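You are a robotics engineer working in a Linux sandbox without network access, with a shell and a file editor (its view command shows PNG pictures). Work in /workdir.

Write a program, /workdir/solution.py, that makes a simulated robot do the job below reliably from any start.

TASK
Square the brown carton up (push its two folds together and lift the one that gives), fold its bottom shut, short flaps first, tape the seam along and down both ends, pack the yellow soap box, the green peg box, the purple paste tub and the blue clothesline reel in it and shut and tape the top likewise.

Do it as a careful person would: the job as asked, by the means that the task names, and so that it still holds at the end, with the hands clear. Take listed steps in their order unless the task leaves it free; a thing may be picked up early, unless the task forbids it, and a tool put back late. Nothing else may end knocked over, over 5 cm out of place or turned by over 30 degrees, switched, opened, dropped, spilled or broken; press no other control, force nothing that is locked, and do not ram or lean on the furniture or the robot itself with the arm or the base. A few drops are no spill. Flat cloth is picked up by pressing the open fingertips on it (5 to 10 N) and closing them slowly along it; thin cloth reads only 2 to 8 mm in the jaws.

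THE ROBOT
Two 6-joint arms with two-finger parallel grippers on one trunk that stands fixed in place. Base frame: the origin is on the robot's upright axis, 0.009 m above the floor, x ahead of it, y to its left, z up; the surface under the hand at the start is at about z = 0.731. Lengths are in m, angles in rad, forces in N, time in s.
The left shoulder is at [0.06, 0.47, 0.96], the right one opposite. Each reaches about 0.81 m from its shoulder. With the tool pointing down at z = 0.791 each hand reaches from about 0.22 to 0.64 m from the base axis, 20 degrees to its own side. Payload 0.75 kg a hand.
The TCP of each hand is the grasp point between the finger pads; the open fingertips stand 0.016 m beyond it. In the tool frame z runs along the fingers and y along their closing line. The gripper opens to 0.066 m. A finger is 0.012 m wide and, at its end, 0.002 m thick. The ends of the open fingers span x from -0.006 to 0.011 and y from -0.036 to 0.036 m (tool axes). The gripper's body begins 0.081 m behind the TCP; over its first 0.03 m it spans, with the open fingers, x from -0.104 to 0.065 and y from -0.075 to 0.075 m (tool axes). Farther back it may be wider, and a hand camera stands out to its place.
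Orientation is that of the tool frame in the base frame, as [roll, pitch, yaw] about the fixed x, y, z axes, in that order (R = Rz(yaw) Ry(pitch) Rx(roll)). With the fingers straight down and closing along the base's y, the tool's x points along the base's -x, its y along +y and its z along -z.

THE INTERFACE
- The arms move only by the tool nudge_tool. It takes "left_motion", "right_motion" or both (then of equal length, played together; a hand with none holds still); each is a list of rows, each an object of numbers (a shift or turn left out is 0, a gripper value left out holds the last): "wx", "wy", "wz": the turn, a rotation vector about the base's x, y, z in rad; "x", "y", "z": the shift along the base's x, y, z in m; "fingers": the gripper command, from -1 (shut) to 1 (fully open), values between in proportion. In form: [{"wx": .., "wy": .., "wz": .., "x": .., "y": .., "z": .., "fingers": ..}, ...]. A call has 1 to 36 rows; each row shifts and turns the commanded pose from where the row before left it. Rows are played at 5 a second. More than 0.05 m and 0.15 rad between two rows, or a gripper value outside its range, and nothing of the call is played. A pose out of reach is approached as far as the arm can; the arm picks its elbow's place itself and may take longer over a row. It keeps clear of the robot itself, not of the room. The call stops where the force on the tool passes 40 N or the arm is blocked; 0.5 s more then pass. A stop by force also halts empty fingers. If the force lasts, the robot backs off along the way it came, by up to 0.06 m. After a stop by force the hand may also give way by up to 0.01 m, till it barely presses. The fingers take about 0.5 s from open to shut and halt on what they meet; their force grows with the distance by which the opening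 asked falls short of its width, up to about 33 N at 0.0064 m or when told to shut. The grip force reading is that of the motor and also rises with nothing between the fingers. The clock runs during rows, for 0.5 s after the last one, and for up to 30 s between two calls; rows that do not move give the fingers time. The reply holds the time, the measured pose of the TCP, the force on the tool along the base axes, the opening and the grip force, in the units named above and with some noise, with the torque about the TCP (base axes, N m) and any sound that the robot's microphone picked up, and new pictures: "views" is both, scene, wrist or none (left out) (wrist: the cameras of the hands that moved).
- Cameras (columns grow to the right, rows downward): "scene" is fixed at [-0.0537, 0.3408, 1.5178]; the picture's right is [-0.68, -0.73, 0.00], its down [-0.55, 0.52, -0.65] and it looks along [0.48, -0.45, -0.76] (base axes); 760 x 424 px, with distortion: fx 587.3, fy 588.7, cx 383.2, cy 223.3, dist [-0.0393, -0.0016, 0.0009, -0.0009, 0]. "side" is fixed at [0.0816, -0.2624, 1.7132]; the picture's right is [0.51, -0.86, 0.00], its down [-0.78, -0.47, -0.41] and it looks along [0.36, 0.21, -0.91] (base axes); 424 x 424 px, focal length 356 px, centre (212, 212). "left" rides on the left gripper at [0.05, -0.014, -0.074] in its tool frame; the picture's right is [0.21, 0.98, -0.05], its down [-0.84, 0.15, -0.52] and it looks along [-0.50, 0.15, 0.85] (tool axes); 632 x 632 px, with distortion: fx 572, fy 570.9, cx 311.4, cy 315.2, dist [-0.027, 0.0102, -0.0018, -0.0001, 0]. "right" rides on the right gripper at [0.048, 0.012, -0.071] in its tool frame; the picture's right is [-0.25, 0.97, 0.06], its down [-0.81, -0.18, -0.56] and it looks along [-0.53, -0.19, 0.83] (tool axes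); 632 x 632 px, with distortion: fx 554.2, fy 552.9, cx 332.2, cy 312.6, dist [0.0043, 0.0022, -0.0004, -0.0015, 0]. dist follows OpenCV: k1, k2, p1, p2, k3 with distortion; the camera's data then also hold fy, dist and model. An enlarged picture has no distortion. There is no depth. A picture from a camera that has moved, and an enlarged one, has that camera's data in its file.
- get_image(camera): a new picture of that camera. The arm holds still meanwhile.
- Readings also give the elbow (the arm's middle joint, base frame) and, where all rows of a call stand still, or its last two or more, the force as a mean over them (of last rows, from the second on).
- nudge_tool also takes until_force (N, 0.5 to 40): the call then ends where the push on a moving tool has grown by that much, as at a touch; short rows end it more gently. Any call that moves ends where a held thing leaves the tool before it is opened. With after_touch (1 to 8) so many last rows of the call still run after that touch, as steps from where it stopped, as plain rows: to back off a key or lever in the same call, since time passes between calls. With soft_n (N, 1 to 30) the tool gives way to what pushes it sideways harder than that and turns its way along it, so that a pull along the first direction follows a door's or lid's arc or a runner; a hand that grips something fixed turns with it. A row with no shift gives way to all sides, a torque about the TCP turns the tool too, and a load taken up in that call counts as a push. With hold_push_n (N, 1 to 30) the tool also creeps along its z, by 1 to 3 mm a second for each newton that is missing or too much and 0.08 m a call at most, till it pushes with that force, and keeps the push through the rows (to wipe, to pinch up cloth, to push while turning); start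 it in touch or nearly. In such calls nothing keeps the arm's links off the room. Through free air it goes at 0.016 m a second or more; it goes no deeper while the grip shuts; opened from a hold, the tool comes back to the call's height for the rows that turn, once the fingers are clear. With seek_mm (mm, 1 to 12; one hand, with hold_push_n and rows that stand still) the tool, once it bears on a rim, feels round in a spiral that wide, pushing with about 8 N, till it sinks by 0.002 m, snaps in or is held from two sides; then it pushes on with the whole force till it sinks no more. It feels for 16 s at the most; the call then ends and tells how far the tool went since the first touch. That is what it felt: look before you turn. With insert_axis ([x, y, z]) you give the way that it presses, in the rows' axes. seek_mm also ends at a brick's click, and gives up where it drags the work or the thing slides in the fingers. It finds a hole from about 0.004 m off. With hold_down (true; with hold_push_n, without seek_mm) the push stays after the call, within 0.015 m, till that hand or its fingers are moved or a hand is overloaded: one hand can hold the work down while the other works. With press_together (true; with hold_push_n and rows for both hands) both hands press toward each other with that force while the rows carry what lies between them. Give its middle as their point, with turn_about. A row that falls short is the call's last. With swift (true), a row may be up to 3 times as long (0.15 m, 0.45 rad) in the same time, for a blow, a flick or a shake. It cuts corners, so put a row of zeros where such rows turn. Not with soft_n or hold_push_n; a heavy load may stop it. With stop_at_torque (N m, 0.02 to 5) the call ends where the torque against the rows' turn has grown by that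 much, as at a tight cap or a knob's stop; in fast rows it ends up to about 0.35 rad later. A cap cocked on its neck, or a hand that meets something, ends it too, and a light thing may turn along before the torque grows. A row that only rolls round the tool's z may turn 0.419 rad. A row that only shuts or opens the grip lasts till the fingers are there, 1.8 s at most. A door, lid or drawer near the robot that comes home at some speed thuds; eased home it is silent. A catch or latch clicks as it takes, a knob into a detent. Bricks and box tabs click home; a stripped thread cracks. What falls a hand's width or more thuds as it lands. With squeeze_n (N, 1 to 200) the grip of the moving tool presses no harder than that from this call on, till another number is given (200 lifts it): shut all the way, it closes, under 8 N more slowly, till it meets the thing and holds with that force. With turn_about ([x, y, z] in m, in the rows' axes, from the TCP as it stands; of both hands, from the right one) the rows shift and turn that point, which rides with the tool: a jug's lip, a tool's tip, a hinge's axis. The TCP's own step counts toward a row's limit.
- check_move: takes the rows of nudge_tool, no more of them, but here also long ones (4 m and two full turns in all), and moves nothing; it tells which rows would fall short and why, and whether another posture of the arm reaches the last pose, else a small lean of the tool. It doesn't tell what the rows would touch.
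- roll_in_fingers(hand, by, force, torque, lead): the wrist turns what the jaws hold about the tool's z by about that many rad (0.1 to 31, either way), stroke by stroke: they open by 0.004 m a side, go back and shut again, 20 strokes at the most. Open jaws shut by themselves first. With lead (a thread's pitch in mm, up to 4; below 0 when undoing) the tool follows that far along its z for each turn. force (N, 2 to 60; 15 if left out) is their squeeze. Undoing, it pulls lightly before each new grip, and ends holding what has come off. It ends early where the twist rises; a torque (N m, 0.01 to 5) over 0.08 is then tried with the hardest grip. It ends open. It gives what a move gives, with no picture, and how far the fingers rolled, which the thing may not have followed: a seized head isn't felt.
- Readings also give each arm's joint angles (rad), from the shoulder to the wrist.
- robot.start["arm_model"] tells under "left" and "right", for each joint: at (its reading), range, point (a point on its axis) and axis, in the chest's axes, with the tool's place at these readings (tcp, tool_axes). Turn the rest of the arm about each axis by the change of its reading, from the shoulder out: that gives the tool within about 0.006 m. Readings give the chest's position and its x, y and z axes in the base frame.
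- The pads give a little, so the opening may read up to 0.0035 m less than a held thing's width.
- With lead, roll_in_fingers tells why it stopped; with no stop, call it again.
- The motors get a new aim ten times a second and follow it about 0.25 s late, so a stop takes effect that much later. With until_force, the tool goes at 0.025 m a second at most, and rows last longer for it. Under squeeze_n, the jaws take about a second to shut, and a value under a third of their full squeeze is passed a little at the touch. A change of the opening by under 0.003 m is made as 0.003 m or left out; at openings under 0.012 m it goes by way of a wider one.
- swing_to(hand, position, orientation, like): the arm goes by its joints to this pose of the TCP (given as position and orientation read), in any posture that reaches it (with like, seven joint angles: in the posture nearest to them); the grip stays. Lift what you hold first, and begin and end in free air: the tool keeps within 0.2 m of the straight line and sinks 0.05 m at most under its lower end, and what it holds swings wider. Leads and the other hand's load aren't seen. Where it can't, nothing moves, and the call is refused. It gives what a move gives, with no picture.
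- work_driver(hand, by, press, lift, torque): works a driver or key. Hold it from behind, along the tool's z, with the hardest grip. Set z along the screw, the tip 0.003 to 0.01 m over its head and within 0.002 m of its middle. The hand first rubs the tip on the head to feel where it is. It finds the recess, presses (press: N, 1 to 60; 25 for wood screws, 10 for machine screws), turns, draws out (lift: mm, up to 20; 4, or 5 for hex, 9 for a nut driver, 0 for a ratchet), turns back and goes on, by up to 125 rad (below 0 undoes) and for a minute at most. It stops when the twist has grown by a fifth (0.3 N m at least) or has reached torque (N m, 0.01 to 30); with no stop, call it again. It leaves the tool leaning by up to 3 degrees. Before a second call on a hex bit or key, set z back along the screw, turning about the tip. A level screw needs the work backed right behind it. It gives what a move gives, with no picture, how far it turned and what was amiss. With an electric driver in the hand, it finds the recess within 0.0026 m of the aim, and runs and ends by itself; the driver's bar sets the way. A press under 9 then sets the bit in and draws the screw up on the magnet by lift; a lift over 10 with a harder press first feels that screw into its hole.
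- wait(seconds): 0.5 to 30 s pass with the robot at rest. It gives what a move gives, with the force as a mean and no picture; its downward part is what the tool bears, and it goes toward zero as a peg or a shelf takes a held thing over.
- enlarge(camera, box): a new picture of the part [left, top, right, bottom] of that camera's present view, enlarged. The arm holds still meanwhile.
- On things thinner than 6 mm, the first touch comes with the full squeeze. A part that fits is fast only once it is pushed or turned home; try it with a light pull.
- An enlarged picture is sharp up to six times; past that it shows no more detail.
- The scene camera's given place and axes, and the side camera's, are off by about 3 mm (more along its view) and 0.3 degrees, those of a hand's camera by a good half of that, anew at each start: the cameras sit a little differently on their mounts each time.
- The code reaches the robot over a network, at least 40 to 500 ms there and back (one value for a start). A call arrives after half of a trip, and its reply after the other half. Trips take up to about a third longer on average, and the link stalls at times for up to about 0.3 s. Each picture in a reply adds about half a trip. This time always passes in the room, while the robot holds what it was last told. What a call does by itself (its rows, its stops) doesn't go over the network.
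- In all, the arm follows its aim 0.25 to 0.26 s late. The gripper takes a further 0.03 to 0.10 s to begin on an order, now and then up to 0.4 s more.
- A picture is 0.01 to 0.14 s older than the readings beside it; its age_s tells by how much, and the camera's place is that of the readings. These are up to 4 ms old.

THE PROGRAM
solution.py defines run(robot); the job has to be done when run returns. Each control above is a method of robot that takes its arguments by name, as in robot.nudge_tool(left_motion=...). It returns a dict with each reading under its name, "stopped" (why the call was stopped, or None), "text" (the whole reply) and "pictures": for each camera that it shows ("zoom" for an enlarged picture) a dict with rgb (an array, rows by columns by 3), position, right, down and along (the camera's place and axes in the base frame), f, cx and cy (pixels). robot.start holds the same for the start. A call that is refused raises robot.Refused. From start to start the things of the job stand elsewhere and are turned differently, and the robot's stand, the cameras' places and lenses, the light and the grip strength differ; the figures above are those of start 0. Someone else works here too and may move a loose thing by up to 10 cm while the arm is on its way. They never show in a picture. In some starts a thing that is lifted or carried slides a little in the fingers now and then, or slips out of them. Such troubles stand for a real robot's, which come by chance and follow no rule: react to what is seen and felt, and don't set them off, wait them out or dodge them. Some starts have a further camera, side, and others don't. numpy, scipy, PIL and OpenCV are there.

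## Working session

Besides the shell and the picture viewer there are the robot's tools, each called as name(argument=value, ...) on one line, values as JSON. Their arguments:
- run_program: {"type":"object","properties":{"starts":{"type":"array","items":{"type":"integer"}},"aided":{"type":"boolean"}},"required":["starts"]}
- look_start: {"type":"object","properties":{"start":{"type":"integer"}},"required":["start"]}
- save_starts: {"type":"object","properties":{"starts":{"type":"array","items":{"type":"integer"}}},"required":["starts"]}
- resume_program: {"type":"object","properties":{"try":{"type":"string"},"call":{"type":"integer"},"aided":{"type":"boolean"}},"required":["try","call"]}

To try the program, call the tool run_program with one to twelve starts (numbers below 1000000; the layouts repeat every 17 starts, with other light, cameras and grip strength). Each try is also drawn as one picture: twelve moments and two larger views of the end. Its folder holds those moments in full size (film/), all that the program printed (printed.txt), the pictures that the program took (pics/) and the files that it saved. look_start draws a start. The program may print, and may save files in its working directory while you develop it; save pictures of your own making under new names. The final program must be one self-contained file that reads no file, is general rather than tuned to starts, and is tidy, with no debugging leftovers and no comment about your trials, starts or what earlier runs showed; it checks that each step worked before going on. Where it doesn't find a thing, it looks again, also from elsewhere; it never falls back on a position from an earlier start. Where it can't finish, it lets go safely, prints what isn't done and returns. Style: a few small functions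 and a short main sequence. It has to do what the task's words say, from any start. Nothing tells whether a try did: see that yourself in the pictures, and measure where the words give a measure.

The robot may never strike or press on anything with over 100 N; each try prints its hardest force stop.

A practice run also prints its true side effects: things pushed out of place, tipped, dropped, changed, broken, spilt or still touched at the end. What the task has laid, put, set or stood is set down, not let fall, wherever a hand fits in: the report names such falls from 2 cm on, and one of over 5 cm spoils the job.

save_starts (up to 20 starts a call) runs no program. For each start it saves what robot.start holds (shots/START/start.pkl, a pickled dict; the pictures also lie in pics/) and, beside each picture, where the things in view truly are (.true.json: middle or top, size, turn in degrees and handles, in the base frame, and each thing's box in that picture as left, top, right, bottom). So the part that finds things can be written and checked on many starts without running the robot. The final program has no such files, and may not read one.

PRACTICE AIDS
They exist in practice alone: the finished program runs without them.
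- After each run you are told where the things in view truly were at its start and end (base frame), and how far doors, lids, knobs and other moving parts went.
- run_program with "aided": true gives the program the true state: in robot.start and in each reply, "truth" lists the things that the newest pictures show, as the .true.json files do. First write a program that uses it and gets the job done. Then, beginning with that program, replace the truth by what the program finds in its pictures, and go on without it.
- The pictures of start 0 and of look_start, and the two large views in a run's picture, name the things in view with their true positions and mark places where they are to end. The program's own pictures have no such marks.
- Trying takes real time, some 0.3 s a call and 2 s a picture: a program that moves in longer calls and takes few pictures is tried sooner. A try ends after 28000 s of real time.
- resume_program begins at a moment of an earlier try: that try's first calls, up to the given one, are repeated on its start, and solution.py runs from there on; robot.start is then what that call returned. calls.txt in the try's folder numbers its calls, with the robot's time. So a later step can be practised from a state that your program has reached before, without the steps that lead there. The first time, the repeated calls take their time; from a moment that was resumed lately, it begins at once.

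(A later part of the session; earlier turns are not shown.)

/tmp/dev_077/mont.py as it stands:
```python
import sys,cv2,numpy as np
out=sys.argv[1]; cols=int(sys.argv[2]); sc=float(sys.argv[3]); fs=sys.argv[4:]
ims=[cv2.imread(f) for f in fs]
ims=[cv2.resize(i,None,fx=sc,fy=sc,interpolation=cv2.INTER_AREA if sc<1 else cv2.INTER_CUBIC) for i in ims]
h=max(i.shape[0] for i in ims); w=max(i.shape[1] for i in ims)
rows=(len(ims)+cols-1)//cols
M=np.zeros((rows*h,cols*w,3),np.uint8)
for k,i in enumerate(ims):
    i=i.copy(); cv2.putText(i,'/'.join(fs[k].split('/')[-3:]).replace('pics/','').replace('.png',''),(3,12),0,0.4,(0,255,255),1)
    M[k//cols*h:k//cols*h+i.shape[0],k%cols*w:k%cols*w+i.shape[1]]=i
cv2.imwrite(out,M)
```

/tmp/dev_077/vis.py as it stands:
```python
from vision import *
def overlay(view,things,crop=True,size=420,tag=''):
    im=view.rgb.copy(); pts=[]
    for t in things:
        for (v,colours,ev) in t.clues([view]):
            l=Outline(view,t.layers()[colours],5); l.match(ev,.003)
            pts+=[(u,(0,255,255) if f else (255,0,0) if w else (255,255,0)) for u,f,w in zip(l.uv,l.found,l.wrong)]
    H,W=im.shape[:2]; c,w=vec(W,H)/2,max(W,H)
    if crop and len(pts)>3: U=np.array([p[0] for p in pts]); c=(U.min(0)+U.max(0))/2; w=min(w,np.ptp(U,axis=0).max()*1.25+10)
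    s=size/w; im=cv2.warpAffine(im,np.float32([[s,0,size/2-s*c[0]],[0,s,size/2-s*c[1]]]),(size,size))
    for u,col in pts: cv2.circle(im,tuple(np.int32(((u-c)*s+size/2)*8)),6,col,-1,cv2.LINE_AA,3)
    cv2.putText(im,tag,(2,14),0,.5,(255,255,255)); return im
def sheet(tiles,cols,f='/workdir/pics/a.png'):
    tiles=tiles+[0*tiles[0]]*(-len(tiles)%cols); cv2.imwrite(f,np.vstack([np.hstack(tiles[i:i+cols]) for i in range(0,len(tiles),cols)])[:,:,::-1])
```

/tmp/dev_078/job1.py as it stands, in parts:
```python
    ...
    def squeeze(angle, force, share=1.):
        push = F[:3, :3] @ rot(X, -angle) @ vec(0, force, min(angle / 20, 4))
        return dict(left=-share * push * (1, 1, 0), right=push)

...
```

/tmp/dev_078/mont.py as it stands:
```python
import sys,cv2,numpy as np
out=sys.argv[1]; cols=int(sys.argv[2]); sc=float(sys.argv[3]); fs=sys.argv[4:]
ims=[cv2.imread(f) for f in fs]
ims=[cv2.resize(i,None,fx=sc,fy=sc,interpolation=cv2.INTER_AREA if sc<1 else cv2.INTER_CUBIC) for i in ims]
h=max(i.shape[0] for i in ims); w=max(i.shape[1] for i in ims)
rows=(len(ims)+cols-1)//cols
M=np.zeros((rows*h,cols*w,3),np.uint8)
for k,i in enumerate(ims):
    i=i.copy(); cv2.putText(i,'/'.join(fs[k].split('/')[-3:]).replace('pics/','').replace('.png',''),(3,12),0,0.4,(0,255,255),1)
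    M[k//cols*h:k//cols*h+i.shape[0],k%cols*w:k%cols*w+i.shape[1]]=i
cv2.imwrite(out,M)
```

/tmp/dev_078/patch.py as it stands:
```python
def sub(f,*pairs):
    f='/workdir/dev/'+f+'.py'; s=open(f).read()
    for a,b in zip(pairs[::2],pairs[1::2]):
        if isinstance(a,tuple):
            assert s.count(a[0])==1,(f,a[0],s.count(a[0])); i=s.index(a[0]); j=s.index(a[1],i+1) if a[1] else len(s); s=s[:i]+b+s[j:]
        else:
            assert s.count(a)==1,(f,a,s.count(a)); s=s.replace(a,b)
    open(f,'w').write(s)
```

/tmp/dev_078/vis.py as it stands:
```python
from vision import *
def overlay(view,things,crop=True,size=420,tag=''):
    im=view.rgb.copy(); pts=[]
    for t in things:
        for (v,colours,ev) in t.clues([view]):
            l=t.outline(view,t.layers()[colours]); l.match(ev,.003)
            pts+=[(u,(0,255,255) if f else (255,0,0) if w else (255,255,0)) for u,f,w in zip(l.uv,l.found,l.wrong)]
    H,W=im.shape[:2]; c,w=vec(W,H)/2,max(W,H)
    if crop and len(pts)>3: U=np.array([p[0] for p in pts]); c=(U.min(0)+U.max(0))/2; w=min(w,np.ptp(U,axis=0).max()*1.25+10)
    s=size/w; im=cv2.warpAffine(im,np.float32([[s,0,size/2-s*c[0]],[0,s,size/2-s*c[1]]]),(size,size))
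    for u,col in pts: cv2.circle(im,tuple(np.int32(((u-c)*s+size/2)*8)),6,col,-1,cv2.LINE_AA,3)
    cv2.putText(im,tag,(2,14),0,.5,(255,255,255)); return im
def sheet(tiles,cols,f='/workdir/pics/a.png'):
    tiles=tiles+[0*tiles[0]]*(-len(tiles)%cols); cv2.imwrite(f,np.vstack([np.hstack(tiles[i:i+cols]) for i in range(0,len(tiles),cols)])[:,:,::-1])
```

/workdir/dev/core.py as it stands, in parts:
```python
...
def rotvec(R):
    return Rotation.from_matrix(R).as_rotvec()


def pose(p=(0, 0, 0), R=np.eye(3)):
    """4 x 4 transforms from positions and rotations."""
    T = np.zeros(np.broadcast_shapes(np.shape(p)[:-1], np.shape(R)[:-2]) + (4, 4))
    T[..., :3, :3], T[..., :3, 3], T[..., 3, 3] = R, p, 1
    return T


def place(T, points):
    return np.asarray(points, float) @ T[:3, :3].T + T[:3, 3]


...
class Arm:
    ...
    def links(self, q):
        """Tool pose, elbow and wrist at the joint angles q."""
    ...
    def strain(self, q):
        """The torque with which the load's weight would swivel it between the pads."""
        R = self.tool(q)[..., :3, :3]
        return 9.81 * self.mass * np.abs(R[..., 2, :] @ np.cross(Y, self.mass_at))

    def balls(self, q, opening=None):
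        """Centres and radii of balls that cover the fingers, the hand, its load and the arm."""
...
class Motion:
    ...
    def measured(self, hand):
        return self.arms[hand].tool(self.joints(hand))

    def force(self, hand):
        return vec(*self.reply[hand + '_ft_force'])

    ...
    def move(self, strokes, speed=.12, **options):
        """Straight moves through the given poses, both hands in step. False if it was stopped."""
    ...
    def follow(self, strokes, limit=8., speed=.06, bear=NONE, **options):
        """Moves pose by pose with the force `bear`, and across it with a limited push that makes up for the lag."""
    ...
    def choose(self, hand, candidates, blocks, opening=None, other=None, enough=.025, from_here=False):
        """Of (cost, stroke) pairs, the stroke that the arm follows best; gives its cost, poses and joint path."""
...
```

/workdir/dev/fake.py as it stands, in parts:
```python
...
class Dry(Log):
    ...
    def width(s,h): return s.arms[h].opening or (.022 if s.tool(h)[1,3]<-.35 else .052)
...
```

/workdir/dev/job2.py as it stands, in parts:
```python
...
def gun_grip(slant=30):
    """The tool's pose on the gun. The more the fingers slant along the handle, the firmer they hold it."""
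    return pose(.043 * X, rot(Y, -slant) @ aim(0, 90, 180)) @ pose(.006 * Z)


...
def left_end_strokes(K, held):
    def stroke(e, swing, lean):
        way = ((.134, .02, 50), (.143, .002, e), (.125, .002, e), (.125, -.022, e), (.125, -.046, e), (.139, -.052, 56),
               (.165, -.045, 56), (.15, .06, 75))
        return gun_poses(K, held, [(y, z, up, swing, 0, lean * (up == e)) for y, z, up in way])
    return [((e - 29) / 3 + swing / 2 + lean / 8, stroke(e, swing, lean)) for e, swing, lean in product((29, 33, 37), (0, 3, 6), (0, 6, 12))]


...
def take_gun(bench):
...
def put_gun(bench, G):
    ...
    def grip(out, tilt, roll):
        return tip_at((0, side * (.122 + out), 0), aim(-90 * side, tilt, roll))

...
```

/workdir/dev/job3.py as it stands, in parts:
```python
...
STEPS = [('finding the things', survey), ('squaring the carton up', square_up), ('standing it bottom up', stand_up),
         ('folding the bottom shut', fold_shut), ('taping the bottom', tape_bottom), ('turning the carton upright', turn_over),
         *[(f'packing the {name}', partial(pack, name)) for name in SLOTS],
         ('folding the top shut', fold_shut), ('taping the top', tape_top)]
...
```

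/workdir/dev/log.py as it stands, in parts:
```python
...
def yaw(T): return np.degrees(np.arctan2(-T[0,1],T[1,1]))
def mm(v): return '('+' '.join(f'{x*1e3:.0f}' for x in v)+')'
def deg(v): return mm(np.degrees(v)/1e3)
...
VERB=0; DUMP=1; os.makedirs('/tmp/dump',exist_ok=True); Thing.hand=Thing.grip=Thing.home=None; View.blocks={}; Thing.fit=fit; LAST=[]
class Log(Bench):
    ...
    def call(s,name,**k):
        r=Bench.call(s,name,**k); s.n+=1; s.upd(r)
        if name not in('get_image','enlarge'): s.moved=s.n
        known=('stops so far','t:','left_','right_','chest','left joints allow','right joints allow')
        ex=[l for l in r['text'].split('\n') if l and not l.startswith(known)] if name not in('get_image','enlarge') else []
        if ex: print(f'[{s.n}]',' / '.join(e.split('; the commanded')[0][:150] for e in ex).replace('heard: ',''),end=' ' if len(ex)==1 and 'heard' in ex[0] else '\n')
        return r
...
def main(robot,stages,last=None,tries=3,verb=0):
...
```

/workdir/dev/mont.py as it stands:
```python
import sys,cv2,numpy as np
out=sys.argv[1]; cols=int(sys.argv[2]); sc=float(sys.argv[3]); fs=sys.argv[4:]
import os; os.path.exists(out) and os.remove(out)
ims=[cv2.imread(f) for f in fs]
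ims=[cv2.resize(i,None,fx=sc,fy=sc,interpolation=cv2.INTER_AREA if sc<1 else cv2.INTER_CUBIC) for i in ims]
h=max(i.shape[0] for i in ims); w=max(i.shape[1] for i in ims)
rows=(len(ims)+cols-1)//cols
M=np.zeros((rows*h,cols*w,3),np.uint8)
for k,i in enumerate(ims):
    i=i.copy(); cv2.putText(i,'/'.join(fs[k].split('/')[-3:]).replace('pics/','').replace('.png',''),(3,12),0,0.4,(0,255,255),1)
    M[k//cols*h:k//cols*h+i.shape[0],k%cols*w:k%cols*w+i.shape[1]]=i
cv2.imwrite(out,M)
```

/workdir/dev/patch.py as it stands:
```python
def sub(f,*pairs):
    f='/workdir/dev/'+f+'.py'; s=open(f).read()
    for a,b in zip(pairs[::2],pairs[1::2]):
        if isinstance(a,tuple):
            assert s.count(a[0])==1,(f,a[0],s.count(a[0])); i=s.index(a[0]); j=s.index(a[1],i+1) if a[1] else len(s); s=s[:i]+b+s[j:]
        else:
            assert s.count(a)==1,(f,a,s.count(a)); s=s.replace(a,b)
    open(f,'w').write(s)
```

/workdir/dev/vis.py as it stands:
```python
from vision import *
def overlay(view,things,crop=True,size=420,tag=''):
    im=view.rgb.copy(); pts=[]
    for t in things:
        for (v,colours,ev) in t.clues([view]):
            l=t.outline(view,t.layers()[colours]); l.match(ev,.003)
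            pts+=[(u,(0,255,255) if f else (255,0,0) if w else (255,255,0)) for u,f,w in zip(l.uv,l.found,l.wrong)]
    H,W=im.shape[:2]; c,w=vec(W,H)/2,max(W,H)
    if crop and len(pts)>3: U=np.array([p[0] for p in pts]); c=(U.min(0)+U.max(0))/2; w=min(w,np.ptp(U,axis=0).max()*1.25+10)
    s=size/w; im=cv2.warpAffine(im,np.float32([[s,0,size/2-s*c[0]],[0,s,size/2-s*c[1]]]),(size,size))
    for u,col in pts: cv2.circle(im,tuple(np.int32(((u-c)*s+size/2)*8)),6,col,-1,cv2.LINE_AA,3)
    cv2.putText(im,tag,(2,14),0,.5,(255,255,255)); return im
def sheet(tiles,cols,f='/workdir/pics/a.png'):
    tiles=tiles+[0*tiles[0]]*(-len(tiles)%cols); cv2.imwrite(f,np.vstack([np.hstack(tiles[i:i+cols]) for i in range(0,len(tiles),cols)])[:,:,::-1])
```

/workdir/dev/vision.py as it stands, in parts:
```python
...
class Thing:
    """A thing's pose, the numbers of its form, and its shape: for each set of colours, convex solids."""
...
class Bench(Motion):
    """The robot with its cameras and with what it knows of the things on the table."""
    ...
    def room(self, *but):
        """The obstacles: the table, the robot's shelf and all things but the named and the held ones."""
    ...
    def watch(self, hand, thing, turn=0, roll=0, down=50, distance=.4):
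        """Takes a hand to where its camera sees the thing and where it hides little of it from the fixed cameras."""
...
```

```bash
cd /workdir && dev/l 084
```

```text
50 go left 0 of 96 0.3 (-60 36 91 -17 36 -49)
52 go right 0 of 54 0.0 (-6 8 143 28 35 -31)
54 carton q0.98 (251 -221)1 err (0 -1 1) r(0 0 0) -88/-88 0/0 0/0 0/0 0/0
56 l(-2 3 2) r(-1 1 2) (302 -219 737) y2 t(90 0) -88 0 0 0 0 lag (2 2 -2) (3 -2 0)
58 l(-2 4 8) r(-2 0 2) (302 -219 737) y2 t(90 0) -88 0 0 0 0 lag (4 -1 3) (5 -1 2)
60 r(0 0 -4) (302 -219 737) y2 t(90 0) -88 0 0 0 0 lag (4 -1 3) (4 -1 0)
62 r(-2 0 -1) (302 -219 737) y2 t(90 0) -88 0 0 0 0 lag (4 -1 3) (4 -1 0)
64 l(0 1 -1) r(3 -1 -1) (301 -222 738) y2 t(90 0) -88 0 0 nan 0 lag (6 14 -4) (4 -7 -2)
66 r(-3 1 2) (301 -222 737) y2 t(89 0) -88 0 0 0 0 lag (7 14 -4) (6 -10 -1)
68 l(0 0 -2) r(-1 -1 2) (301 -222 737) y2 t(89 0) -88 0 0 0 0 lag (13 29 -14) (7 -17 -3)
70 l(3 -4 -1) r(3 -1 -3) (301 -222 737) y2 t(89 0) -88 0 0 0 0 lag (13 28 -12) (11 -13 3)
72 l(0 -1 0) r(-1 -1 -3) (301 -222 737) y2 t(90 0) -88 0 0 0 0 lag (8 18 -9) (12 -8 7)
73  (301 -222 737) y2 t(90 0) -88 0 0 0 0 lag (8 18 -9) (12 -8 7)
75 l(1 -2 1) r(-3 -2 -1) (301 -222 737) y2 t(90 0) -88 0 0 0 0 lag (-1 5 -7) (10 3 17)
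77 l(2 -3 -2) (301 -222 737) y2 t(90 0) -88 0 0 0 0 lag (1 1 0) (10 3 17)
78  (301 -222 737) y2 t(90 0) -88 0 0 0 0 lag (1 1 0) (10 3 17)
80 r(-2 -4 1) (301 -222 738) y2 t(90 0) -88 0 0 0 nan lag (2 0 0) (5 6 10)
82 r(3 3 -1) (301 -222 737) y2 t(90 0) -88 0 0 0 0 lag (2 0 0) (4 1 6)
84 r(-1 0 -4) (301 -222 736) y2 t(90 0) -88 0 nan 0 0 lag (2 0 0) (1 0 -1)
== 84 done: x
```

```bash
cd /workdir && grep -n "stopped\|!!\|thud\|tint" runs/082_start1[89]/log.txt runs/082_start20/log.txt | cut -c1-220 | sed 's/runs.082_start//; s/log.txt://'; dev/l 082_start19 235 334
```

```text
18/17:[150] stopped in row 2 (right hand): the held thing left the tool
18/37:[310] stopped in row 10 (right hand): the arm was blocked (hand on something outside)
18/38:[311] stopped in row 14 (right hand): the arm was blocked (hand on something outside)
18/39:[313] stopped (right hand): the force on the tool passed its limit at 57 N (the readings are from after the stop)
18/41:   tint 52 53 54 53 52 52 53 55 54 54 55 53 54 54 55 52 53 54 55 46 45 40 74 73 70
18/63:[442] stopped in row 3 (left hand): the held thing left the tool
18/115:   tint 53 52 53 53 52 53 52 52 52 54 55 54 54 53 54 55 54 53 54 52 50 47 76 74 41
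19/37:   tint 51 50 49 53 55 54 57 55 58 59 65 64 65 67 68 65 66 67 65 0 0 28 85 88 35
19/38:!! 334 the tape has a gap ['tape_bottom:370', 'tape:274', 'check_tape:261']
19/55:   tint 51 53 54 53 55 55 57 59 60 65 62 65 67 67 64 70 66 59 64 23 26 28 88 67 57
19/109:[781] stopped in row 3 (right hand): the held thing left the tool
19/129:   tint 52 53 53 55 54 57 59 59 58 62 63 66 68 68 67 69 66 63 63 47 49 55 104 105 105
20/37:   tint 51 50 49 50 50 50 49 50 50 50 50 51 49 48 48 47 46 46 46 51 41 43 67 68 71
20/46:!! 374 the fingers do not get round the soap box ['pack:130', 'put_in:114', 'hand_over:106', 'pick:66']
20/114:   tint 50 50 49 51 50 50 49 50 52 50 50 50 50 49 49 46 44 44 42 53 61 58 0 0 0
20/115:!! 873 the tape has a gap ['tape_top:374', 'tape:274', 'check_tape:261']
20/131:   tint 49 51 50 50 51 51 50 50 51 49 50 49 50 48 48 46 45 44 44 51 56 53 0 0 0
20/132:!! 1002 the tape has a gap ['tape_top:374', 'tape:274', 'check_tape:261']
235 gun q0.78 (395 -546)-24 err (2 1 0)(0 -2 0)
246 held(44 -1 -8)a33 w22 gun q0.58 (417 -539)-19 err (-4 1 0)(-2 6 -2)
251 held(44 -1 -7)a31 w22 gun q0.47 (445 -508)-163 err (0 1 2)(-9 -6 -1)
r . +4.5 r +4.0    259 roller (-3 -104 1) true (-6 -127 -13)
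264 held(41 -1 -6)a30 w22 gun q0.51 (435 -486)-162 err (2 2 1)(-9 -6 1)
r . r +1.5 r +1.0 r +0.5    272 roller (-1 -27 13) true (4 -24 14)
r . r . r . r .    279 roller (-1 72 13) true (-1 74 14)
282 carton q0.93 (346 -231)15 err (-4 0 0) r(0 0 0) -2/-2 88/90 90/90 89/90 95/94
286 held(39 -1 -2)a27 w22 gun q0.74 (340 -175)-162 err (2 5 -1)(-7 4 -2)
r . r .    295 roller (-11 130 7) true (-3 128 9)
r . r +1.5 +4.0    304 roller (1 116 -47) true (2 124 -57)
313 held(38 -2 0)a28 w23 gun q0.62 (305 -61)-165 err (5 4 -1)(-8 -1 -1)
[314] snap    330 carton q0.97 (359 -237)20 err (-2 1 0) r(0 0 0) -2/-2 88/90 90/90 88/90 95/93
tint 51 50 49 53 55 54 57 55 58 59 65 64 65 67 68 65 66 67 65 0 0 28 85 88 35
!! 334 the tape has a gap ['tape_bottom:370', 'tape:274', 'check_tape:261']
place gun [ 398. -707.] -10 1.1 [0.  0.5 0.4]
```

```bash
cd /workdir && dev/l 082_start20 770 1002; echo; dev/l 082_start18 225 335; python3 dev/mont.py pics/a.png 1 .9 runs/082_start20/look870.jpg runs/082_start19/look330.jpg 2>/dev/null; ls runs/082_start20/look8[67]*
```

```text
772 gun q0.57 (497 -699)49 err (6 6 -1)(1 8 -1)
783 held(46 -1 -4)a42 w22 gun q0.43 (512 -680)50 err (-5 -6 -2)(11 12 9)
789 held(44 0 -4)a47 w22 gun q0.44 (460 -489)-166 err (12 3 5)(3 0 5)
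r . [793] snap, rip +1.5 r +2.5    796 roller (-3 -115 2) true (-10 -141 -18)
801 held(44 -1 -5)a45 w23 gun q0.47 (458 -466)-165 err (14 1 4)(-4 6 8)
r . r . r . r .    808 roller (-2 -30 16) true (-12 -22 13)
r . r . r . r .    815 roller (0 73 19) true (-11 80 14)
818 carton q0.99 (392 -208)14 err (2 3 0) r(0 0 0) 1/1 86/90 90/90 87/90 94/90
822 held(44 -1 -5)a41 w22 gun q0.41 (381 -150)-167 err (11 5 6)(-5 -3 8)
r . +4.5    834 roller (-20 132 -6) true (-16 133 -12)
852 held(43 -1 -5)a42 w23 gun q0.43 (346 -37)-167 err (9 7 6)(-5 -3 8)
869 carton q0.87 (392 -208)15 err (2 2 0) r(0 0 0) 1/1 89/90 90/90 90/90 94/90
tint 50 50 49 51 50 50 49 50 52 50 50 50 50 49 49 46 44 44 42 53 61 58 0 0 0
!! 873 the tape has a gap ['tape_top:374', 'tape:274', 'check_tape:261']
879 carton q0.87 (392 -208)15 err (1 2 -1) r(0 0 0) 1/1 88/90 90/90 88/90 94/90
891 carton q0.82 (392 -208)15 err (2 2 -1) r(0 0 0) 1/1 87/90 90/90 87/90 94/90
899 gun q0.55 (438 -594)46 err (2 2 -1)(2 2 -1)
910 held(45 -1 -4)a41 w22 gun q0.66 (454 -575)45 err (-7 -7 0)(13 10 12)
915 held(44 -1 -3)a46 w22 gun q0.42 (463 -489)-165 err (14 2 5)(2 2 3)
r . [918] snap, rip . r +3.0    922 roller (-2 -115 3) true (-6 -139 -17)
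927 held(44 -2 -3)a45 w22 gun q0.46 (461 -467)-166 err (15 1 6)(-2 2 7)
r . r . r . +4.5    937 roller (1 -29 13) true (-14 -15 15)
[940] snap, rip . r . r . r .    944 roller (2 73 17) true (-8 91 14)
947 carton q0.98 (392 -208)14 err (1 3 -1) r(0 0 0) 1/1 86/90 90/90 85/90 94/90
951 held(43 -2 -3)a41 w23 gun q0.43 (382 -154)-167 err (12 5 5)(-6 -2 4)
r +4.5 +4.0    963 roller (-24 146 5) true (-17 130 3)
981 held(45 -1 -2)a41 w23 gun q0.52 (349 -31)-167 err (13 4 -3)(-11 0 -5)
[982] snap    998 carton q0.88 (393 -208)15 err (2 2 0) r(0 0 0) 1/1 88/90 90/90 88/90 94/90
tint 49 51 50 50 51 51 50 50 51 49 50 49 50 48 48 46 45 44 44 51 56 53 0 0 0
!! 1002 the tape has a gap ['tape_top:374', 'tape:274', 'check_tape:261']
FAILED 1004 taping the top

228 carton q0.91 (385 -210)21 err (-4 3 2) r(0 0 0) -2/-2 88/90 90/90 89/90 92/90
== 228 done: folding the bottom shut
place gun [ 516. -728.] 70 1.6 [0.  0.6 0.2]
234 gun q0.71 (515 -580)69 err (-5 5 2)(-1 6 2)
245 held(41 -2 -6)a32 w22 gun q0.73 (521 -557)67 err (-6 5 2)(-2 -1 -2)
249 held(41 -3 -7)a42 w22 gun q0.52 (482 -485)-160 err (-1 1 2)(-9 4 3)
r . r . r .    254 roller (-1 -118 0) true (10 -130 -9)
259 held(40 -1 -4)a42 w22 gun q0.60 (481 -456)-159 err (3 5 3)(-12 2 5)
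r . r . r . r .    266 roller (-1 -29 16) true (6 -33 13)
r . r . r . r .    273 roller (1 71 16) true (5 68 13)
276 carton q0.98 (385 -200)23 err (-5 2 2) r(0 0 -1) -2/-2 89/90 90/90 89/90 92/90
280 held(38 -1 -3)a40 w22 gun q0.64 (367 -156)-159 err (5 3 1)(-11 0 1)
r . r .    289 roller (-7 117 14) true (4 111 12)
r . r . r .    295 roller (-1 125 -43) true (7 123 -46)
[300] snap    303 held(37 -1 -2)a39 w22 gun q0.64 (318 -34)-157 err (6 4 6)(-15 -1 5)
[310] stopped in row 10 (right hand): the arm was blocked (hand on something outside)
[311] stopped in row 14 (right hand): the arm was blocked (hand on something outside)
[313] stopped (right hand): the force on the tool passed its limit at 57 N (the readings are from after the stop)
324 carton q0.96 (401 -203)30 err (-4 2 2) r(0 0 0) -2/-2 90/90 90/90 89/90 92/90
tint 52 53 54 53 52 52 53 55 54 54 55 53 54 54 55 52 53 54 55 46 45 40 74 73 70
== 328 done: taping the bottom
332 carton q0.95 (401 -202)30 err (-4 2 2) r(0 0 0) -2/-2 90/90 90/90 89/90 91/90
place carton [ 390. -210.] 15 7.3 [0.  0.1 2.8 1.1 0.1 2.3 0.1 0.4 0.1 0.1 0.2]
runs/082_start20/look869.jpg
runs/082_start20/look87.jpg
runs/082_start20/look879.jpg
```

```bash
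cd /workdir && sed -i 's/if($1+0>0)n=$1+0/if($1~\/^[0-9]+$\/)n=$1+0/' dev/l; dev/l 082_start20 834 851;  dev/l 082_start20 963 980; python3 dev/mont.py pics/a.png 1 .8 runs/082_start20/look822.jpg runs/082_start20/look869.jpg runs/082_start19/look330.jpg; sed -n 300,316p runs/082_start18/calls.txt | tr '\n' ';'
```

```text
300 656.5 s nudge_tool;301 656.9 s enlarge;302 657.4 s enlarge;303 657.8 s get_image;304 665.4 s nudge_tool;305 670.9 s nudge_tool;306 672.1 s nudge_tool;307 673.5 s nudge_tool;308 675.0 s nudge_tool;309 676.7 s nudge_tool;310 679.4 s nudge_tool;311 682.9 s nudge_tool;312 684.6 s nudge_tool;313 685.8 s swing_to;314 687.5 s nudge_tool;315 691.7 s nudge_tool;316 692.7 s swing_to;
```

View /workdir/pics/a.png

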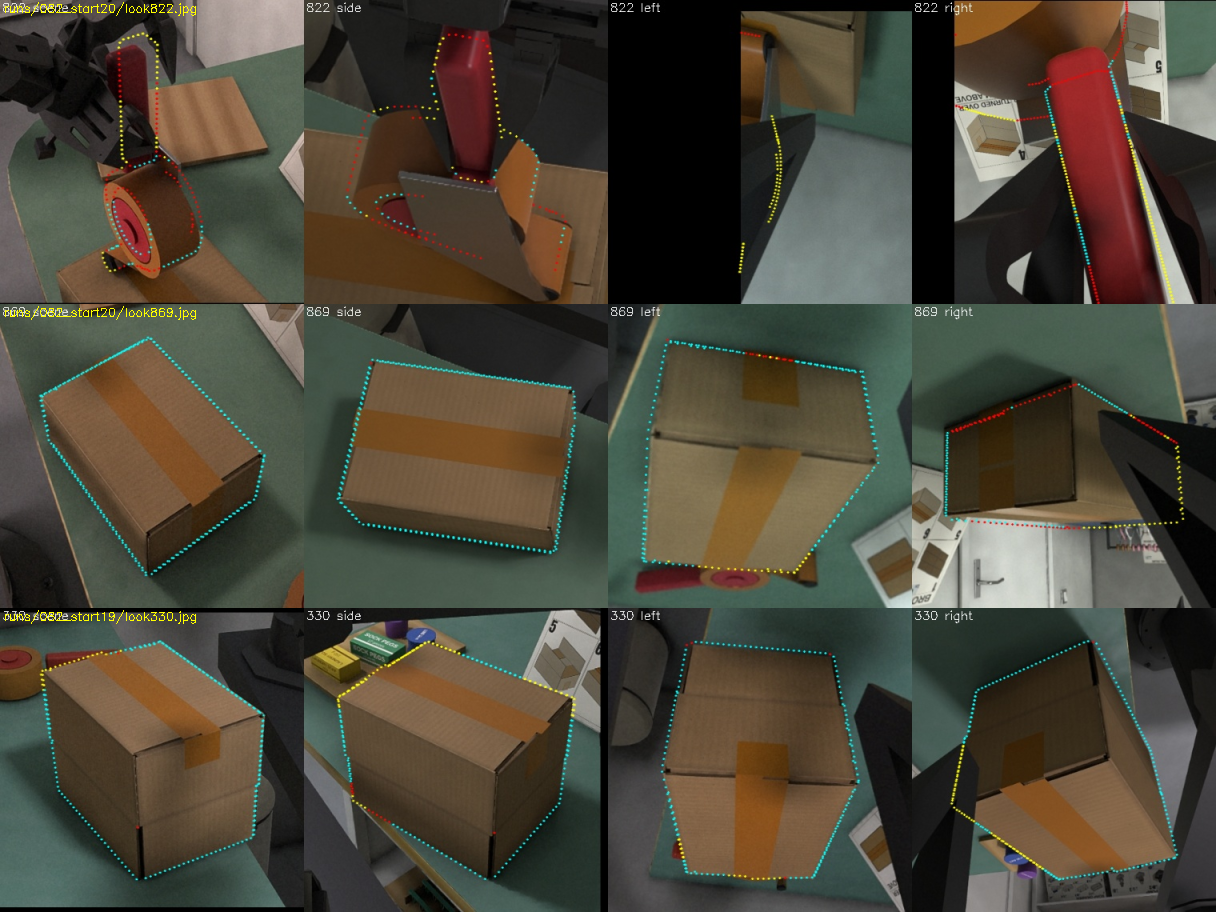

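```bash
cd /workdir && sed -n '108,112p;127,129p' runs/082_start20/log.txt | cut -c1-250; grep -n "held.*gun" runs/082_start20/log.txt | head -5 | cut -c1-120; cat dev/l; cat dev/t5.py dev/t8.py; ls runs/082_start18/film
```

```text
   818 look carton q0.99 (392 -208)14 err (2 3 -0) r(0 0 -0) 1/1 86/90 90/90 87/90 94/90
   822 held(44 -1 -5)a41 w22 gun q0.41 (381 -150)-167 err (11 5 6)(-5 -3 8)
[829] rip +0.0 +4.5    834 roller (-20 132 -6) true (-16 133 -12)
+4.5 [841] snap +4.0 +3.5    843 roller (-3 113 -44) true (-21 137 -77)
   852 held(43 -1 -5)a42 w23 gun q0.43 (346 -37)-167 err (9 7 6)(-5 -3 8)
[961] rip +4.5 +4.0    963 roller (-24 146 5) true (-17 130 3)
+4.5 +4.0 +3.5    972 roller (-5 142 -16) true (8 127 14)
   981 held(45 -1 -2)a41 w23 gun q0.52 (349 -31)-167 err (13 4 -3)(-11 -0 -5)
25:   244 held(43 1 -5)a39 w22 gun q0.49 (455 -585)48 err (-2 -4 -6)(19 14 8)
26:   250 held(43 1 -6)a46 w22 gun q0.59 (465 -511)-163 err (9 6 -0)(-1 4 -2)
28:   261 held(42 0 -6)a48 w22 gun q0.45 (461 -490)-164 err (8 5 1)(0 2 0)
32:   282 held(41 0 -5)a46 w22 gun q0.64 (367 -178)-162 err (6 4 -0)(0 1 0)
35:[308] snap    312 held(39 -1 -6)a46 w24 gun q0.50 (329 -69)-163 err (6 6 -1)(-3 -4 1)
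#!/bin/bash
# l RUNGLOB [from] [to] : compact log
cat /workdir/runs/$1*/log.txt | sed 's/\[[0-9]*\] rip/r/g; s/^ *//; s/ look / /; s/-0\b/0/g; s/+0.0/./g' | awk -v a=${2:-0} -v b=${3:-9999} '{if($1~/^[0-9]+$/)n=$1+0; if(n>=a&&n<=b)print}' | cut -c1-170
from fake import *
from job2 import *
def info(b,h,c,w,but=('carton',),e=.003):
    r,st,path=b.choose(h,c,b.room(*but),w,None,e); a=b.arms[h]
    return f"{r:5.1f}"+(f"#{[i for i,x in enumerate(c) if x[1] is st][0]:<2} g{gap(a.balls(path,w),b.room(*but)).min()*1e3:3.0f} r{norm(a.links(path)[2]-a.shoulder,axis=1).max():.3f} q5 {np.abs(path[:,4]).min():.2f}-{np.abs(path[:,4]).max():.2f}" if st else ' '*28)
if __name__=='__main__':
  for n in range(17):
    b=Dry(Fake(n)); print(f'{n:2}',info(b,'right',gun_strokes(b.things['gun'].T,gun_grip()),.05,('carton','gun')),mm(b.things['gun'].T[:2,3]),round(yaw(b.things['gun'].T)))
from t5 import *
for n in (1,2,8,9,10,11,12,13,15):
    b=Dry(Fake(n)); F=bed(b.things['carton']); print(n,info(b,'left',stop_strokes(F),0))
00_0s.png
01_43s.png
02_79s.png
03_143s.png
04_227s.png
05_384s.png
06_566s.png
07_821s.png
08_961s.png
09_1181s.png
10_1405s.png
11_1620s.png
```

```bash
cd /workdir && for r in 079_start5 081_start5 082_start18 082_start19; do echo $r; grep "held.*gun" runs/$r/log.txt | sed 's/^ *//; s/ gun / /; s/ ([0-9]* -\?[0-9]*)-\?[0-9]* err//' | tr '\n' ';' | cut -c1-760; echo; done; cd dev; python3 t5.py; cd ../runs/082_start20; python3 ../../dev/mont.py ../../pics/a.png 1 .8 look244.jpg look250.jpg ../082_start19/look251.jpg
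```

```text
079_start5

081_start5
245 held(46 1 -7)a33 w22 q0.65 (3 3 1)(8 7 5);249 held(43 0 -10)a33 w22 q0.69 (3 3 0)(1 5 1);259 held(40 -0 -11)a34 w22 q0.65 (4 3 -0)(2 7 2);283 held(39 -1 -8)a33 w22 q0.64 (3 5 -4)(1 6 -1);[303] snap    306 held(35 -2 -9)a36 w22 q0.43 (-1 6 -7)(5 -2 -2);364 held(50 0 -4)a32 w22 q0.63 (7 4 -6)(7 2 -8);369 held(49 -0 -9)a31 w22 q0.66 (5 4 -2)(1 4 -3);378 held(48 -0 -10)a32 w22 q0.61 (4 3 -2)(2 3 -2);402 held(47 -1 -7)a31 w22 q0.50 (3 7 -5)(-0 -3 -3);[428] snap    431 held(44 -1 -6)a34 w22 q0.43 (2 8 -7)(4 -5 -2);

082_start18
245 held(41 -2 -6)a32 w22 q0.73 (-6 5 2)(-2 -1 -2);249 held(41 -3 -7)a42 w22 q0.52 (-1 1 2)(-9 4 3);259 held(40 -1 -4)a42 w22 q0.60 (3 5 3)(-12 2 5);280 held(38 -1 -3)a40 w22 q0.64 (5 3 1)(-11 0 1);[300] snap    303 held(37 -1 -2)a39 w22 q0.64 (6 4 6)(-15 -1 5);750 held(42 -1 -5)a30 w22 q0.76 (-6 -1 -3)(-4 3 0);754 held(41 -2 -11)a31 w22 q0.64 (-1 2 -2)(-6 8 0);763 held(41 -2 -11)a31 w22 q0.54 (-1 1 -3)(-9 8 -2);786 held(41 -1 -12)a29 w22 q0.75 (-4 2 -1)(-6 -0 -0);[811] snap    813 held(41 -1 -12)a23 w23 q0.71 (-6 0 -1)(-6 1 -1);

082_start19
246 held(44 -1 -8)a33 w22 q0.58 (-4 1 -0)(-2 6 -2);251 held(44 -1 -7)a31 w22 q0.47 (-0 1 2)(-9 -6 -1);264 held(41 -1 -6)a30 w22 q0.51 (2 2 1)(-9 -6 1);286 held(39 -1 -2)a27 w22 q0.74 (2 5 -1)(-7 4 -2);313 held(38 -2 -0)a28 w23 q0.62 (5 4 -1)(-8 -1 -1);370 held(43 -1 -5)a32 w22 q0.55 (-7 7 -3)(0 -14 -3);376 held(42 -1 -4)a32 w22 q0.47 (4 1 -0)(-9 -3 -1);389 held(38 -1 -4)a33 w22 q0.58 (5 2 0)(-8 -1 -1);411 held(38 -1 -3)a32 w22 q0.53 (2 6 -2)(-9 -3 -1);[434] snap    438 held(35 -1 -2)a35 w22 q0.62 (2 6 -5)(-3 -2 -2);876 held(43 -1 -5)a33 w22 q0.58 (-9 3 -7)(3 -0 -1);882 held(43 -1 -3)a32 w22 q0.68 (5 1 -1)(-8 3 -0);893 held(41 -1 -3)a33 w22 q0.67 (7 1 -2)(-9 3 -3);915 held(40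 -1 -1)a30 w22 q0.69 (6 3 -3)(-8 3 -3);[935] snap    939 held(40 -2 1)a31 w23

 0   0.2#45 g  8 r0.385 q5 0.58-1.28 (326 -659) 55
 1   0.2#45 g  8 r0.524 q5 0.71-1.62 (485 -558) 55
 2   0.7#46 g  8 r0.452 q5 0.33-1.51 (387 -540) -28
 3   0.2#45 g  8 r0.498 q5 0.59-1.58 (439 -592) 42
 4   2.8#103 g  9 r0.575 q5 0.69-1.15 (665 -469) 31
 5   2.1#81 g  8 r0.455 q5 0.29-1.62 (367 -486) -10
 6   0.8#0  g  7 r0.379 q5 0.44-1.51 (290 -476) -30
 7   0.2#45 g  8 r0.530 q5 0.72-1.66 (450 -661) 38
 8   2.4#27 g  7 r0.413 q5 0.52-1.55 (318 -505) 0
 9   0.7#0  g  7 r0.336 q5 0.37-1.47 (252 -498) -55
10   0.6#0  g  7 r0.347 q5 0.40-1.49 (204 -611) 0
11   1.6#64 g  8 r0.451 q5 0.30-1.48 (356 -627) -35
12   0.2#45 g  8 r0.353 q5 0.36-1.40 (171 -687) 5
13   0.3#45 g  8 r0.401 q5 0.40-1.47 (344 -445) -55
14   0.2#45 g  8 r0.550 q5 0.54-1.83 (467 -562) 20
15   0.2#45 g  8 r0.452 q5 0.60-1.46 (385 -641) 45
16   1.9#11 g  7 r0.399 q5 0.53-1.52 (317 -529) -3grep: runs/079_start5/log.txt: No such file or directory
```

View /workdir/pics/a.png

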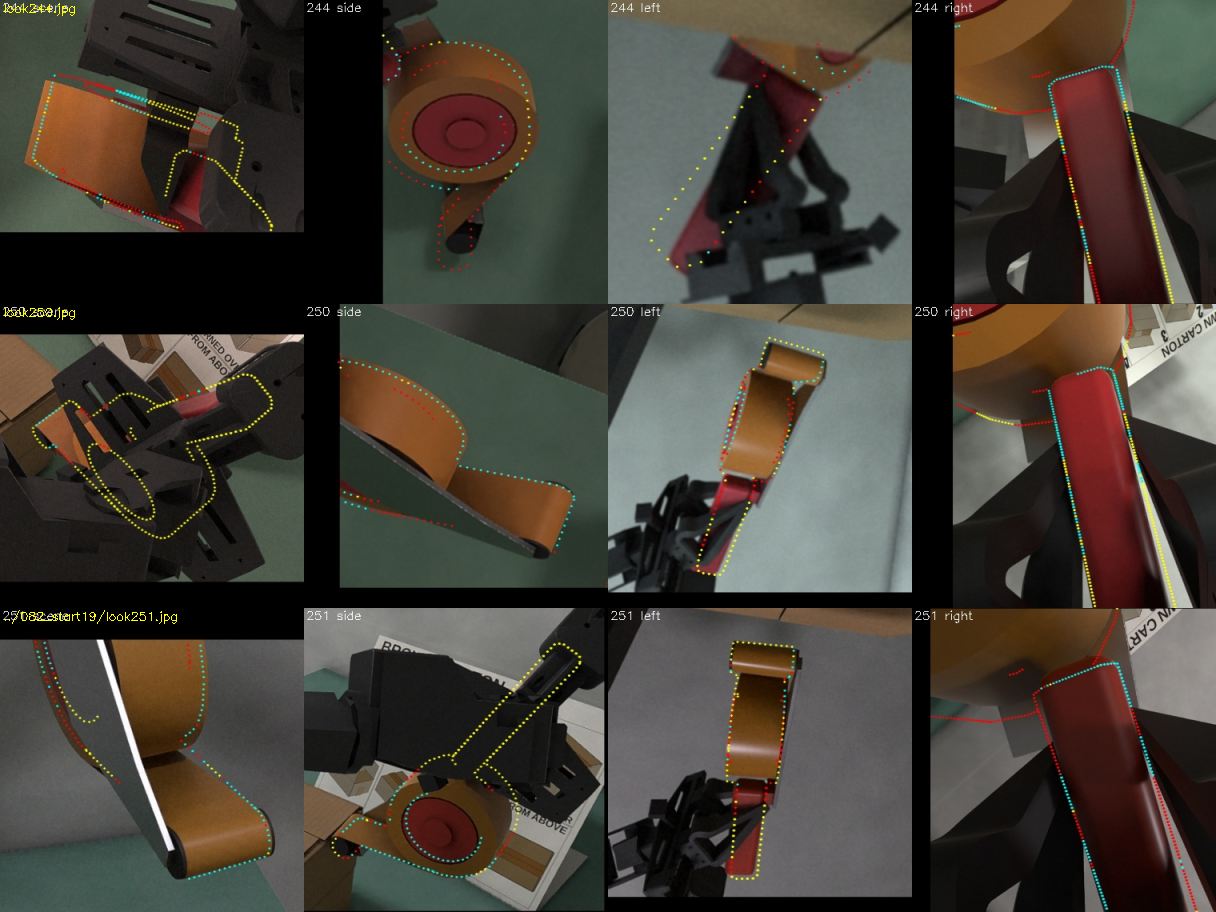

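```bash
cd /workdir/dev && cat > t11.py <<'E'
from log import *
from job3 import *
def info(b,h,c,w,but=('carton',),e=.003):
    r,st,path=b.choose(h,c,b.room(*but),w,None,e); a=b.arms[h]
    return f"{r:5.1f}"+(f"#{[i for i,x in enumerate(c) if x[1] is st][0]:<2} r{norm(a.links(path)[2]-a.shoulder,axis=1).max():.3f} q5 {np.abs(path[:,4]).min():.2f}-{np.abs(path[:,4]).max():.2f}" if st else ' '*24)
def load(n): return pickle.load(open(f'/tmp/dump/{n}.pkl','rb'))
if __name__=='__main__':
  b,g,v=load('082_start20_822'); K=b.things['carton'].T
  print(info(b,'right',left_end_strokes(K,g.grip),.022), deg(rotvec(g.grip[:3,:3]@gun_grip(41)[:3,:3].T)))
  for x,y,a in((.39,-.21,15),(.39,-.21,20),(.39,-.21,25),(.36,-.21,20),(.36,-.24,15),(.36,-.24,20),(.33,-.21,25),(.39,-.24,20)):
    K=pose((x,y,K[2,3]),rot(Z,a)); print(x,y,a,*[info(b,'right',left_end_strokes(K,gun_grip(al)),.022) for al in(25,35,52)])
E
python3 t11.py
```

```text
  5.0#20 r0.587 q5 1.25-1.74 (-1 0 -1)
0.39 -0.21 15   0.0#0  r0.573 q5 1.10-1.53   2.6#4  r0.583 q5 1.13-1.66   7.7#26 r0.585 q5 1.33-1.79
0.39 -0.21 20   0.0#0  r0.547 q5 1.02-1.46   0.0#0  r0.578 q5 1.11-1.62   4.7#20 r0.585 q5 1.35-1.82
0.39 -0.21 25   0.0#0  r0.519 q5 0.95-1.41   0.0#0  r0.551 q5 1.03-1.55   1.8#2  r0.583 q5 1.28-1.85
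0.36 -0.21 20   0.0#0  r0.545 q5 1.09-1.51   0.0#0  r0.577 q5 1.16-1.67   4.5#20 r0.583 q5 1.38-1.87
0.36 -0.24 15   0.0#0  r0.541 q5 1.13-1.55   2.3#0  r0.572 q5 1.20-1.70   4.2#20 r0.579 q5 1.40-1.89
0.36 -0.24 20   1.5#0  r0.516 q5 1.07-1.49   2.3#0  r0.547 q5 1.13-1.63   2.0#1  r0.588 q5 1.34-1.92
0.33 -0.21 25   0.0#0  r0.521 q5 1.09-1.51   0.0#0  r0.552 q5 1.16-1.65   2.1#2  r0.585 q5 1.35-1.95
0.39 -0.24 20   0.0#0  r0.517 q5 0.99-1.44   2.7#0  r0.548 q5 1.07-1.58   2.5#1  r0.590 q5 1.30-1.88
```

```bash
cd /workdir/dev && cat > /tmp/p.py <<'E'
from patch import sub
sub('log',"        if VERB>1 and a and a[0] is not None: s.note","""        if VERB>1 and 'gun' in s.things and s.things['gun'].hand: s.gunnote()
        elif VERB>1 and a and a[0] is not None: s.note""",
"    def roller(s,K):","""    def gunnote(s):
        s.call('get_image',camera='right'); t=s.T['red tape gun']; H=s.measured('right'); h,c=place(inv(H),t['handles'][0]),place(inv(H),t['centre']); d=c-h; e=np.array(t['centre'])-t['handles'][0]
        print('  ',s.n,f"al{np.degrees(np.arctan2(d[2],d[0])):.0f} tw{np.degrees(np.arcsin(-d[1]/norm(d)))-10:.0f} el{np.degrees(np.arcsin(-e[2]/norm(e))):.0f} h{mm(h)} F{s.reply['right_finger_force']:.0f} w{s.width('right')*1e3:.1f}",mm(s.force('right')/1e3),'lag',mm(s.lag('right')),f"s{s.arms['right'].strain(s.arms['right'].q):.2f}")
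    def roller(s,K):""")
sub('job1',("    bench.follow(dict(left=stop[2:3], right=lift[2:3]), 2, .02, -6 * Z)","    bench.move(dict(right=lift[5:7]), .05)"),
"""    bench.follow(dict(left=stop[2:3], right=lift[2:3]), 2, .02, -14 * Z)
    stop, lift = (list(pose((.002 - bench.lag(hand)) * Z) @ stroke) for hand, stroke in zip(HANDS, (stop, lift)))
    bench.follow(dict(right=lift[3:4] * 2), 2)
    bench.move(dict(left=stop[2:3], right=lift[4:5]), .03, push=dict(squeeze(0, 8), left=squeeze(0, 6)['left'] - 6 * Z))
""")
E
PYTHONPATH=. python3 /tmp/p.py; grep "done" ../runs/082_start20/log.txt | tr '\n' ' '; cat > /workdir/solution.py <<'E'
import sys; sys.path.insert(0,'/workdir/dev')
from log import main,Log
import job3,job2
def one(b): job2.take_gun(b); b.call('wait',seconds=5); b.gunnote()
def run(robot): main(robot,job3.STEPS[:4]+[('x',one)],None,1,2)
E
```

```text
== 50 done: finding the things == 81 done: squaring the carton up == 107 done: standing it bottom up == 227 done: folding the bottom shut == 334 done: taping the bottom == 361 done: turning the carton upright == 451 done: packing the soap box == 515 done: packing the peg box == 577 done: packing the paste tub == 638 done: packing the clothesline reel == 757 done: folding the top shut 
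```

resume_program(try="082_start20", call=227, aided=true)

```text
start 20: the program ran to its end; ended at 609 s after 20 calls; force stops 0; side effects: parcel back bottom is still touched; parcel front bottom is still touched; parcel gun is still touched; picture: runs/085_start20/film.png
truly, at the start (base frame, m): brown carton middle [0.41, -0.124, 0.737], turned -92.0 degrees; yellow soap box middle [0.619, 0.153, 0.765], turned -93.0 degrees; brown carton inside top [0.365, -0.122, 0.823], turned -92.0 degrees; green peg box middle [0.537, 0.202, 0.767], turned -78.0 degrees; purple paste tub middle [0.446, 0.25, 0.766], turned -120.0 degrees; blue clothesline reel middle [0.455, 0.144, 0.764], turned -168.0 degrees; brown carton left bottom flap middle [0.321, -0.085, 0.744], turned to 0.0 degrees (shut 90.0, open 0.0); brown carton front bottom flap middle [0.316, -0.12, 0.737], turned to 0.0 degrees (shut 90.0, open 0.0); brown carton left wall middle [0.411, -0.089, 0.744], turned to 2.0 degrees (shut 90.0, open 0.0); brown carton back bottom flap middle [0.31, -0.29, 0.746], turned to 0.0 degrees (shut 90.0, open 0.0); brown carton back wall middle [0.403, -0.294, 0.746], turned to 178.0 degrees (shut 90.0, open 0.0); brown carton left top flap middle [0.501, -0.092, 0.744], turned to 0.0 degrees (shut 90.0, open 0.0); brown carton front top flap middle [0.504, -0.128, 0.737], turned to 0.0 degrees (shut 90.0, open 0.0); brown carton right bottom flap middle [0.312, -0.325, 0.74], turned to -0.0 degrees (shut 90.0, open 0.0); brown carton right wall middle [0.402, -0.329, 0.74], turned to 2.0 degrees (shut 90.0, open 0.0); brown carton back top flap middle [0.497, -0.297, 0.746], turned to 0.0 degrees (shut 90.0, open 0.0)
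truly, at the end (base frame, m): brown carton middle [0.3, -0.262, 0.871], turned -72.0 degrees; yellow soap box middle [0.619, 0.153, 0.765], turned -93.0 degrees; brown carton inside top [0.383, -0.236, 0.916], turned -72.0 degrees; green peg box middle [0.537, 0.202, 0.767], turned -78.0 degrees; purple paste tub middle [0.446, 0.25, 0.766], turned -120.0 degrees; blue clothesline reel middle [0.455, 0.144, 0.764], turned -168.0 degrees; brown carton left bottom flap middle [0.358, -0.163, 0.918], turned to 90.0 degrees (shut 90.0, open 0.0); red tape gun middle [0.469, -0.544, 0.903], turned 47.0 degrees; brown carton left wall middle [0.346, -0.122, 0.871], turned to 88.6 degrees (shut 90.0, open 0.0); brown carton front bottom flap middle [0.341, -0.249, 0.922], turned to 90.3 degrees (shut 90.0, open 0.0); brown carton back bottom flap middle [0.425, -0.226, 0.922], turned to 90.3 degrees (shut 90.0, open 0.0); brown carton back wall middle [0.467, -0.213, 0.871], turned to 91.4 degrees (shut 90.0, open 0.0); brown carton right bottom flap middle [0.408, -0.313, 0.916], turned to 93.5 degrees (shut 90.0, open 0.0); brown carton left top flap middle [0.346, -0.122, 0.781], turned to -0.0 degrees (shut 90.0, open 0.0); brown carton front top flap middle [0.301, -0.262, 0.778], turned to 2.0 degrees (shut 90.0, open 0.0); brown carton back top flap middle [0.466, -0.213, 0.778], turned to 0.8 degrees (shut 90.0, open 0.0)
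truly, parts that move: brown carton left bottom flap turns from 90 (shut) to 0 (open) degrees: 0 at the start, 0 to 98 on the way, 90 at the end; brown carton front bottom flap turns from 90 (shut) to 0 (open) degrees: 0 at the start, 0 to 90.3 on the way, 90.3 at the end; brown carton left wall turns from 90 (shut) to 0 (open) degrees: 2 at the start, 2 to 135 on the way, 88.6 at the end; brown carton back bottom flap turns from 90 (shut) to 0 (open) degrees: 0 at the start, -10.7 to 90.3 on the way, 90.3 at the end; brown carton back wall turns from 90 (shut) to 0 (open) degrees: 178 at the start, 45 to 178 on the way, 91.4 at the end; brown carton left top flap turns from 90 (shut) to 0 (open) degrees: 0 at the start, 0 to 0 on the way, -0 at the end; brown carton front top flap turns from 90 (shut) to 0 (open) degrees: 0 at the start, 0 to 2 on the way, 2 at the end; brown carton right bottom flap turns from 90 (shut) to 0 (open) degrees: -0 at the start, -0 to 153.1 on the way, 93.5 at the end
```

```bash
cd /workdir && dev/l 085
```

```text
229 go right 45 of 135 0.1 (-21 22 106 19 48 98)
233 gun q0.58 (439 -604)48 err (5 7 -1)(6 6 -1)
235 r(0 0 2) (383 -237 871) y18 t(0 0) -1 90 90 90 94 lag (7 2 -3) (0 0 -2)
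237 r(1 -1 2) (383 -237 871) y18 t(0 0) -1 90 90 90 94 lag (7 2 -3) (0 0 -1)
239 r(1 0 2) (383 -237 871) y18 t(0 0) -1 90 90 90 94 lag (7 2 -3) (1 -1 -1)
242 al30 tw0 el15 h(-40 -1 -32) F12 w22.1 (0 0 -7) lag (4 -2 5) s0.11
245 al48 tw0 el67 h(-25 -2 -38) F20 w21.8 (1 0 -7) lag (0 -1 1) s0.19
247 al48 tw0 el68 h(-25 -1 -38) F20 w21.8 (1 0 -7) lag (0 -1 1) s0.19
== 247 done: x
```

```bash
cd /workdir/dev
cat > /tmp/t.py <<'E'
from t11 import *
import log
b,g,v=load('082_start18_303')
class R:
    Refused=KeyError
b.robot=R; G=pose((.516,-.728,g.home[2,3]),g.home[:3,:3])
Log.call=lambda s,n,**k: dict(stopped=None,text='')
Log.joints=lambda s,h: s.arms[h].q
Log.check_grip=lambda s,t,*a: t.grip
def play(s,paths,*a,**k):
    p=paths['right']; A=s.arms['right']; print('play',len(p)); 
    if SH:
      for q in p[::3]: T,e,w=A.links(q); print('  ',deg(q),mm(T[:3,3]),mm(w),mm(e),mm(gap(A.balls(q),s.room())))
    return Bench.play(s,paths,*a,**k)
Log.play=play; SH=0
put_gun(b,G); print(mm(g.T[:3,3]),yaw(g.T)); SH=1
c=b.things['carton']; end = Thing('end', partial(box_shape, 'orange'), c.T @ pose((0, -.13, -.05)), (.1, .002, .05))
b.watch('right',end,40,down=40,distance=.35)
E
PYTHONPATH=. python3 /tmp/t.py; cd ../runs/082_start18/pics; ls | grep -A12 -B3 '^3[0-9]*_side.png' | grep png | tr '\n' ' '
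```

```text
373_right.png 389_side.png 394_zoom.png 395_zoom.png 396_right.png 401_zoom.png 402_zoom.png 403_left.png Traceback (most recent call last):
  File "/tmp/t.py", line 1, in <module>
    from t11 import *
  File "/workdir/dev/t11.py", line 1, in <module>
    from log import *
  File "/workdir/dev/log.py", line 3, in <module>
    from vis import *
  File "/workdir/dev/vis.py", line 1, in <module>
    from vision import *
  File "/workdir/dev/vision.py", line 1, in <module>
    from core import *
  File "/workdir/dev/core.py", line 5, in <module>
    import cv2
ModuleNotFoundError: No module named 'cv2'
```

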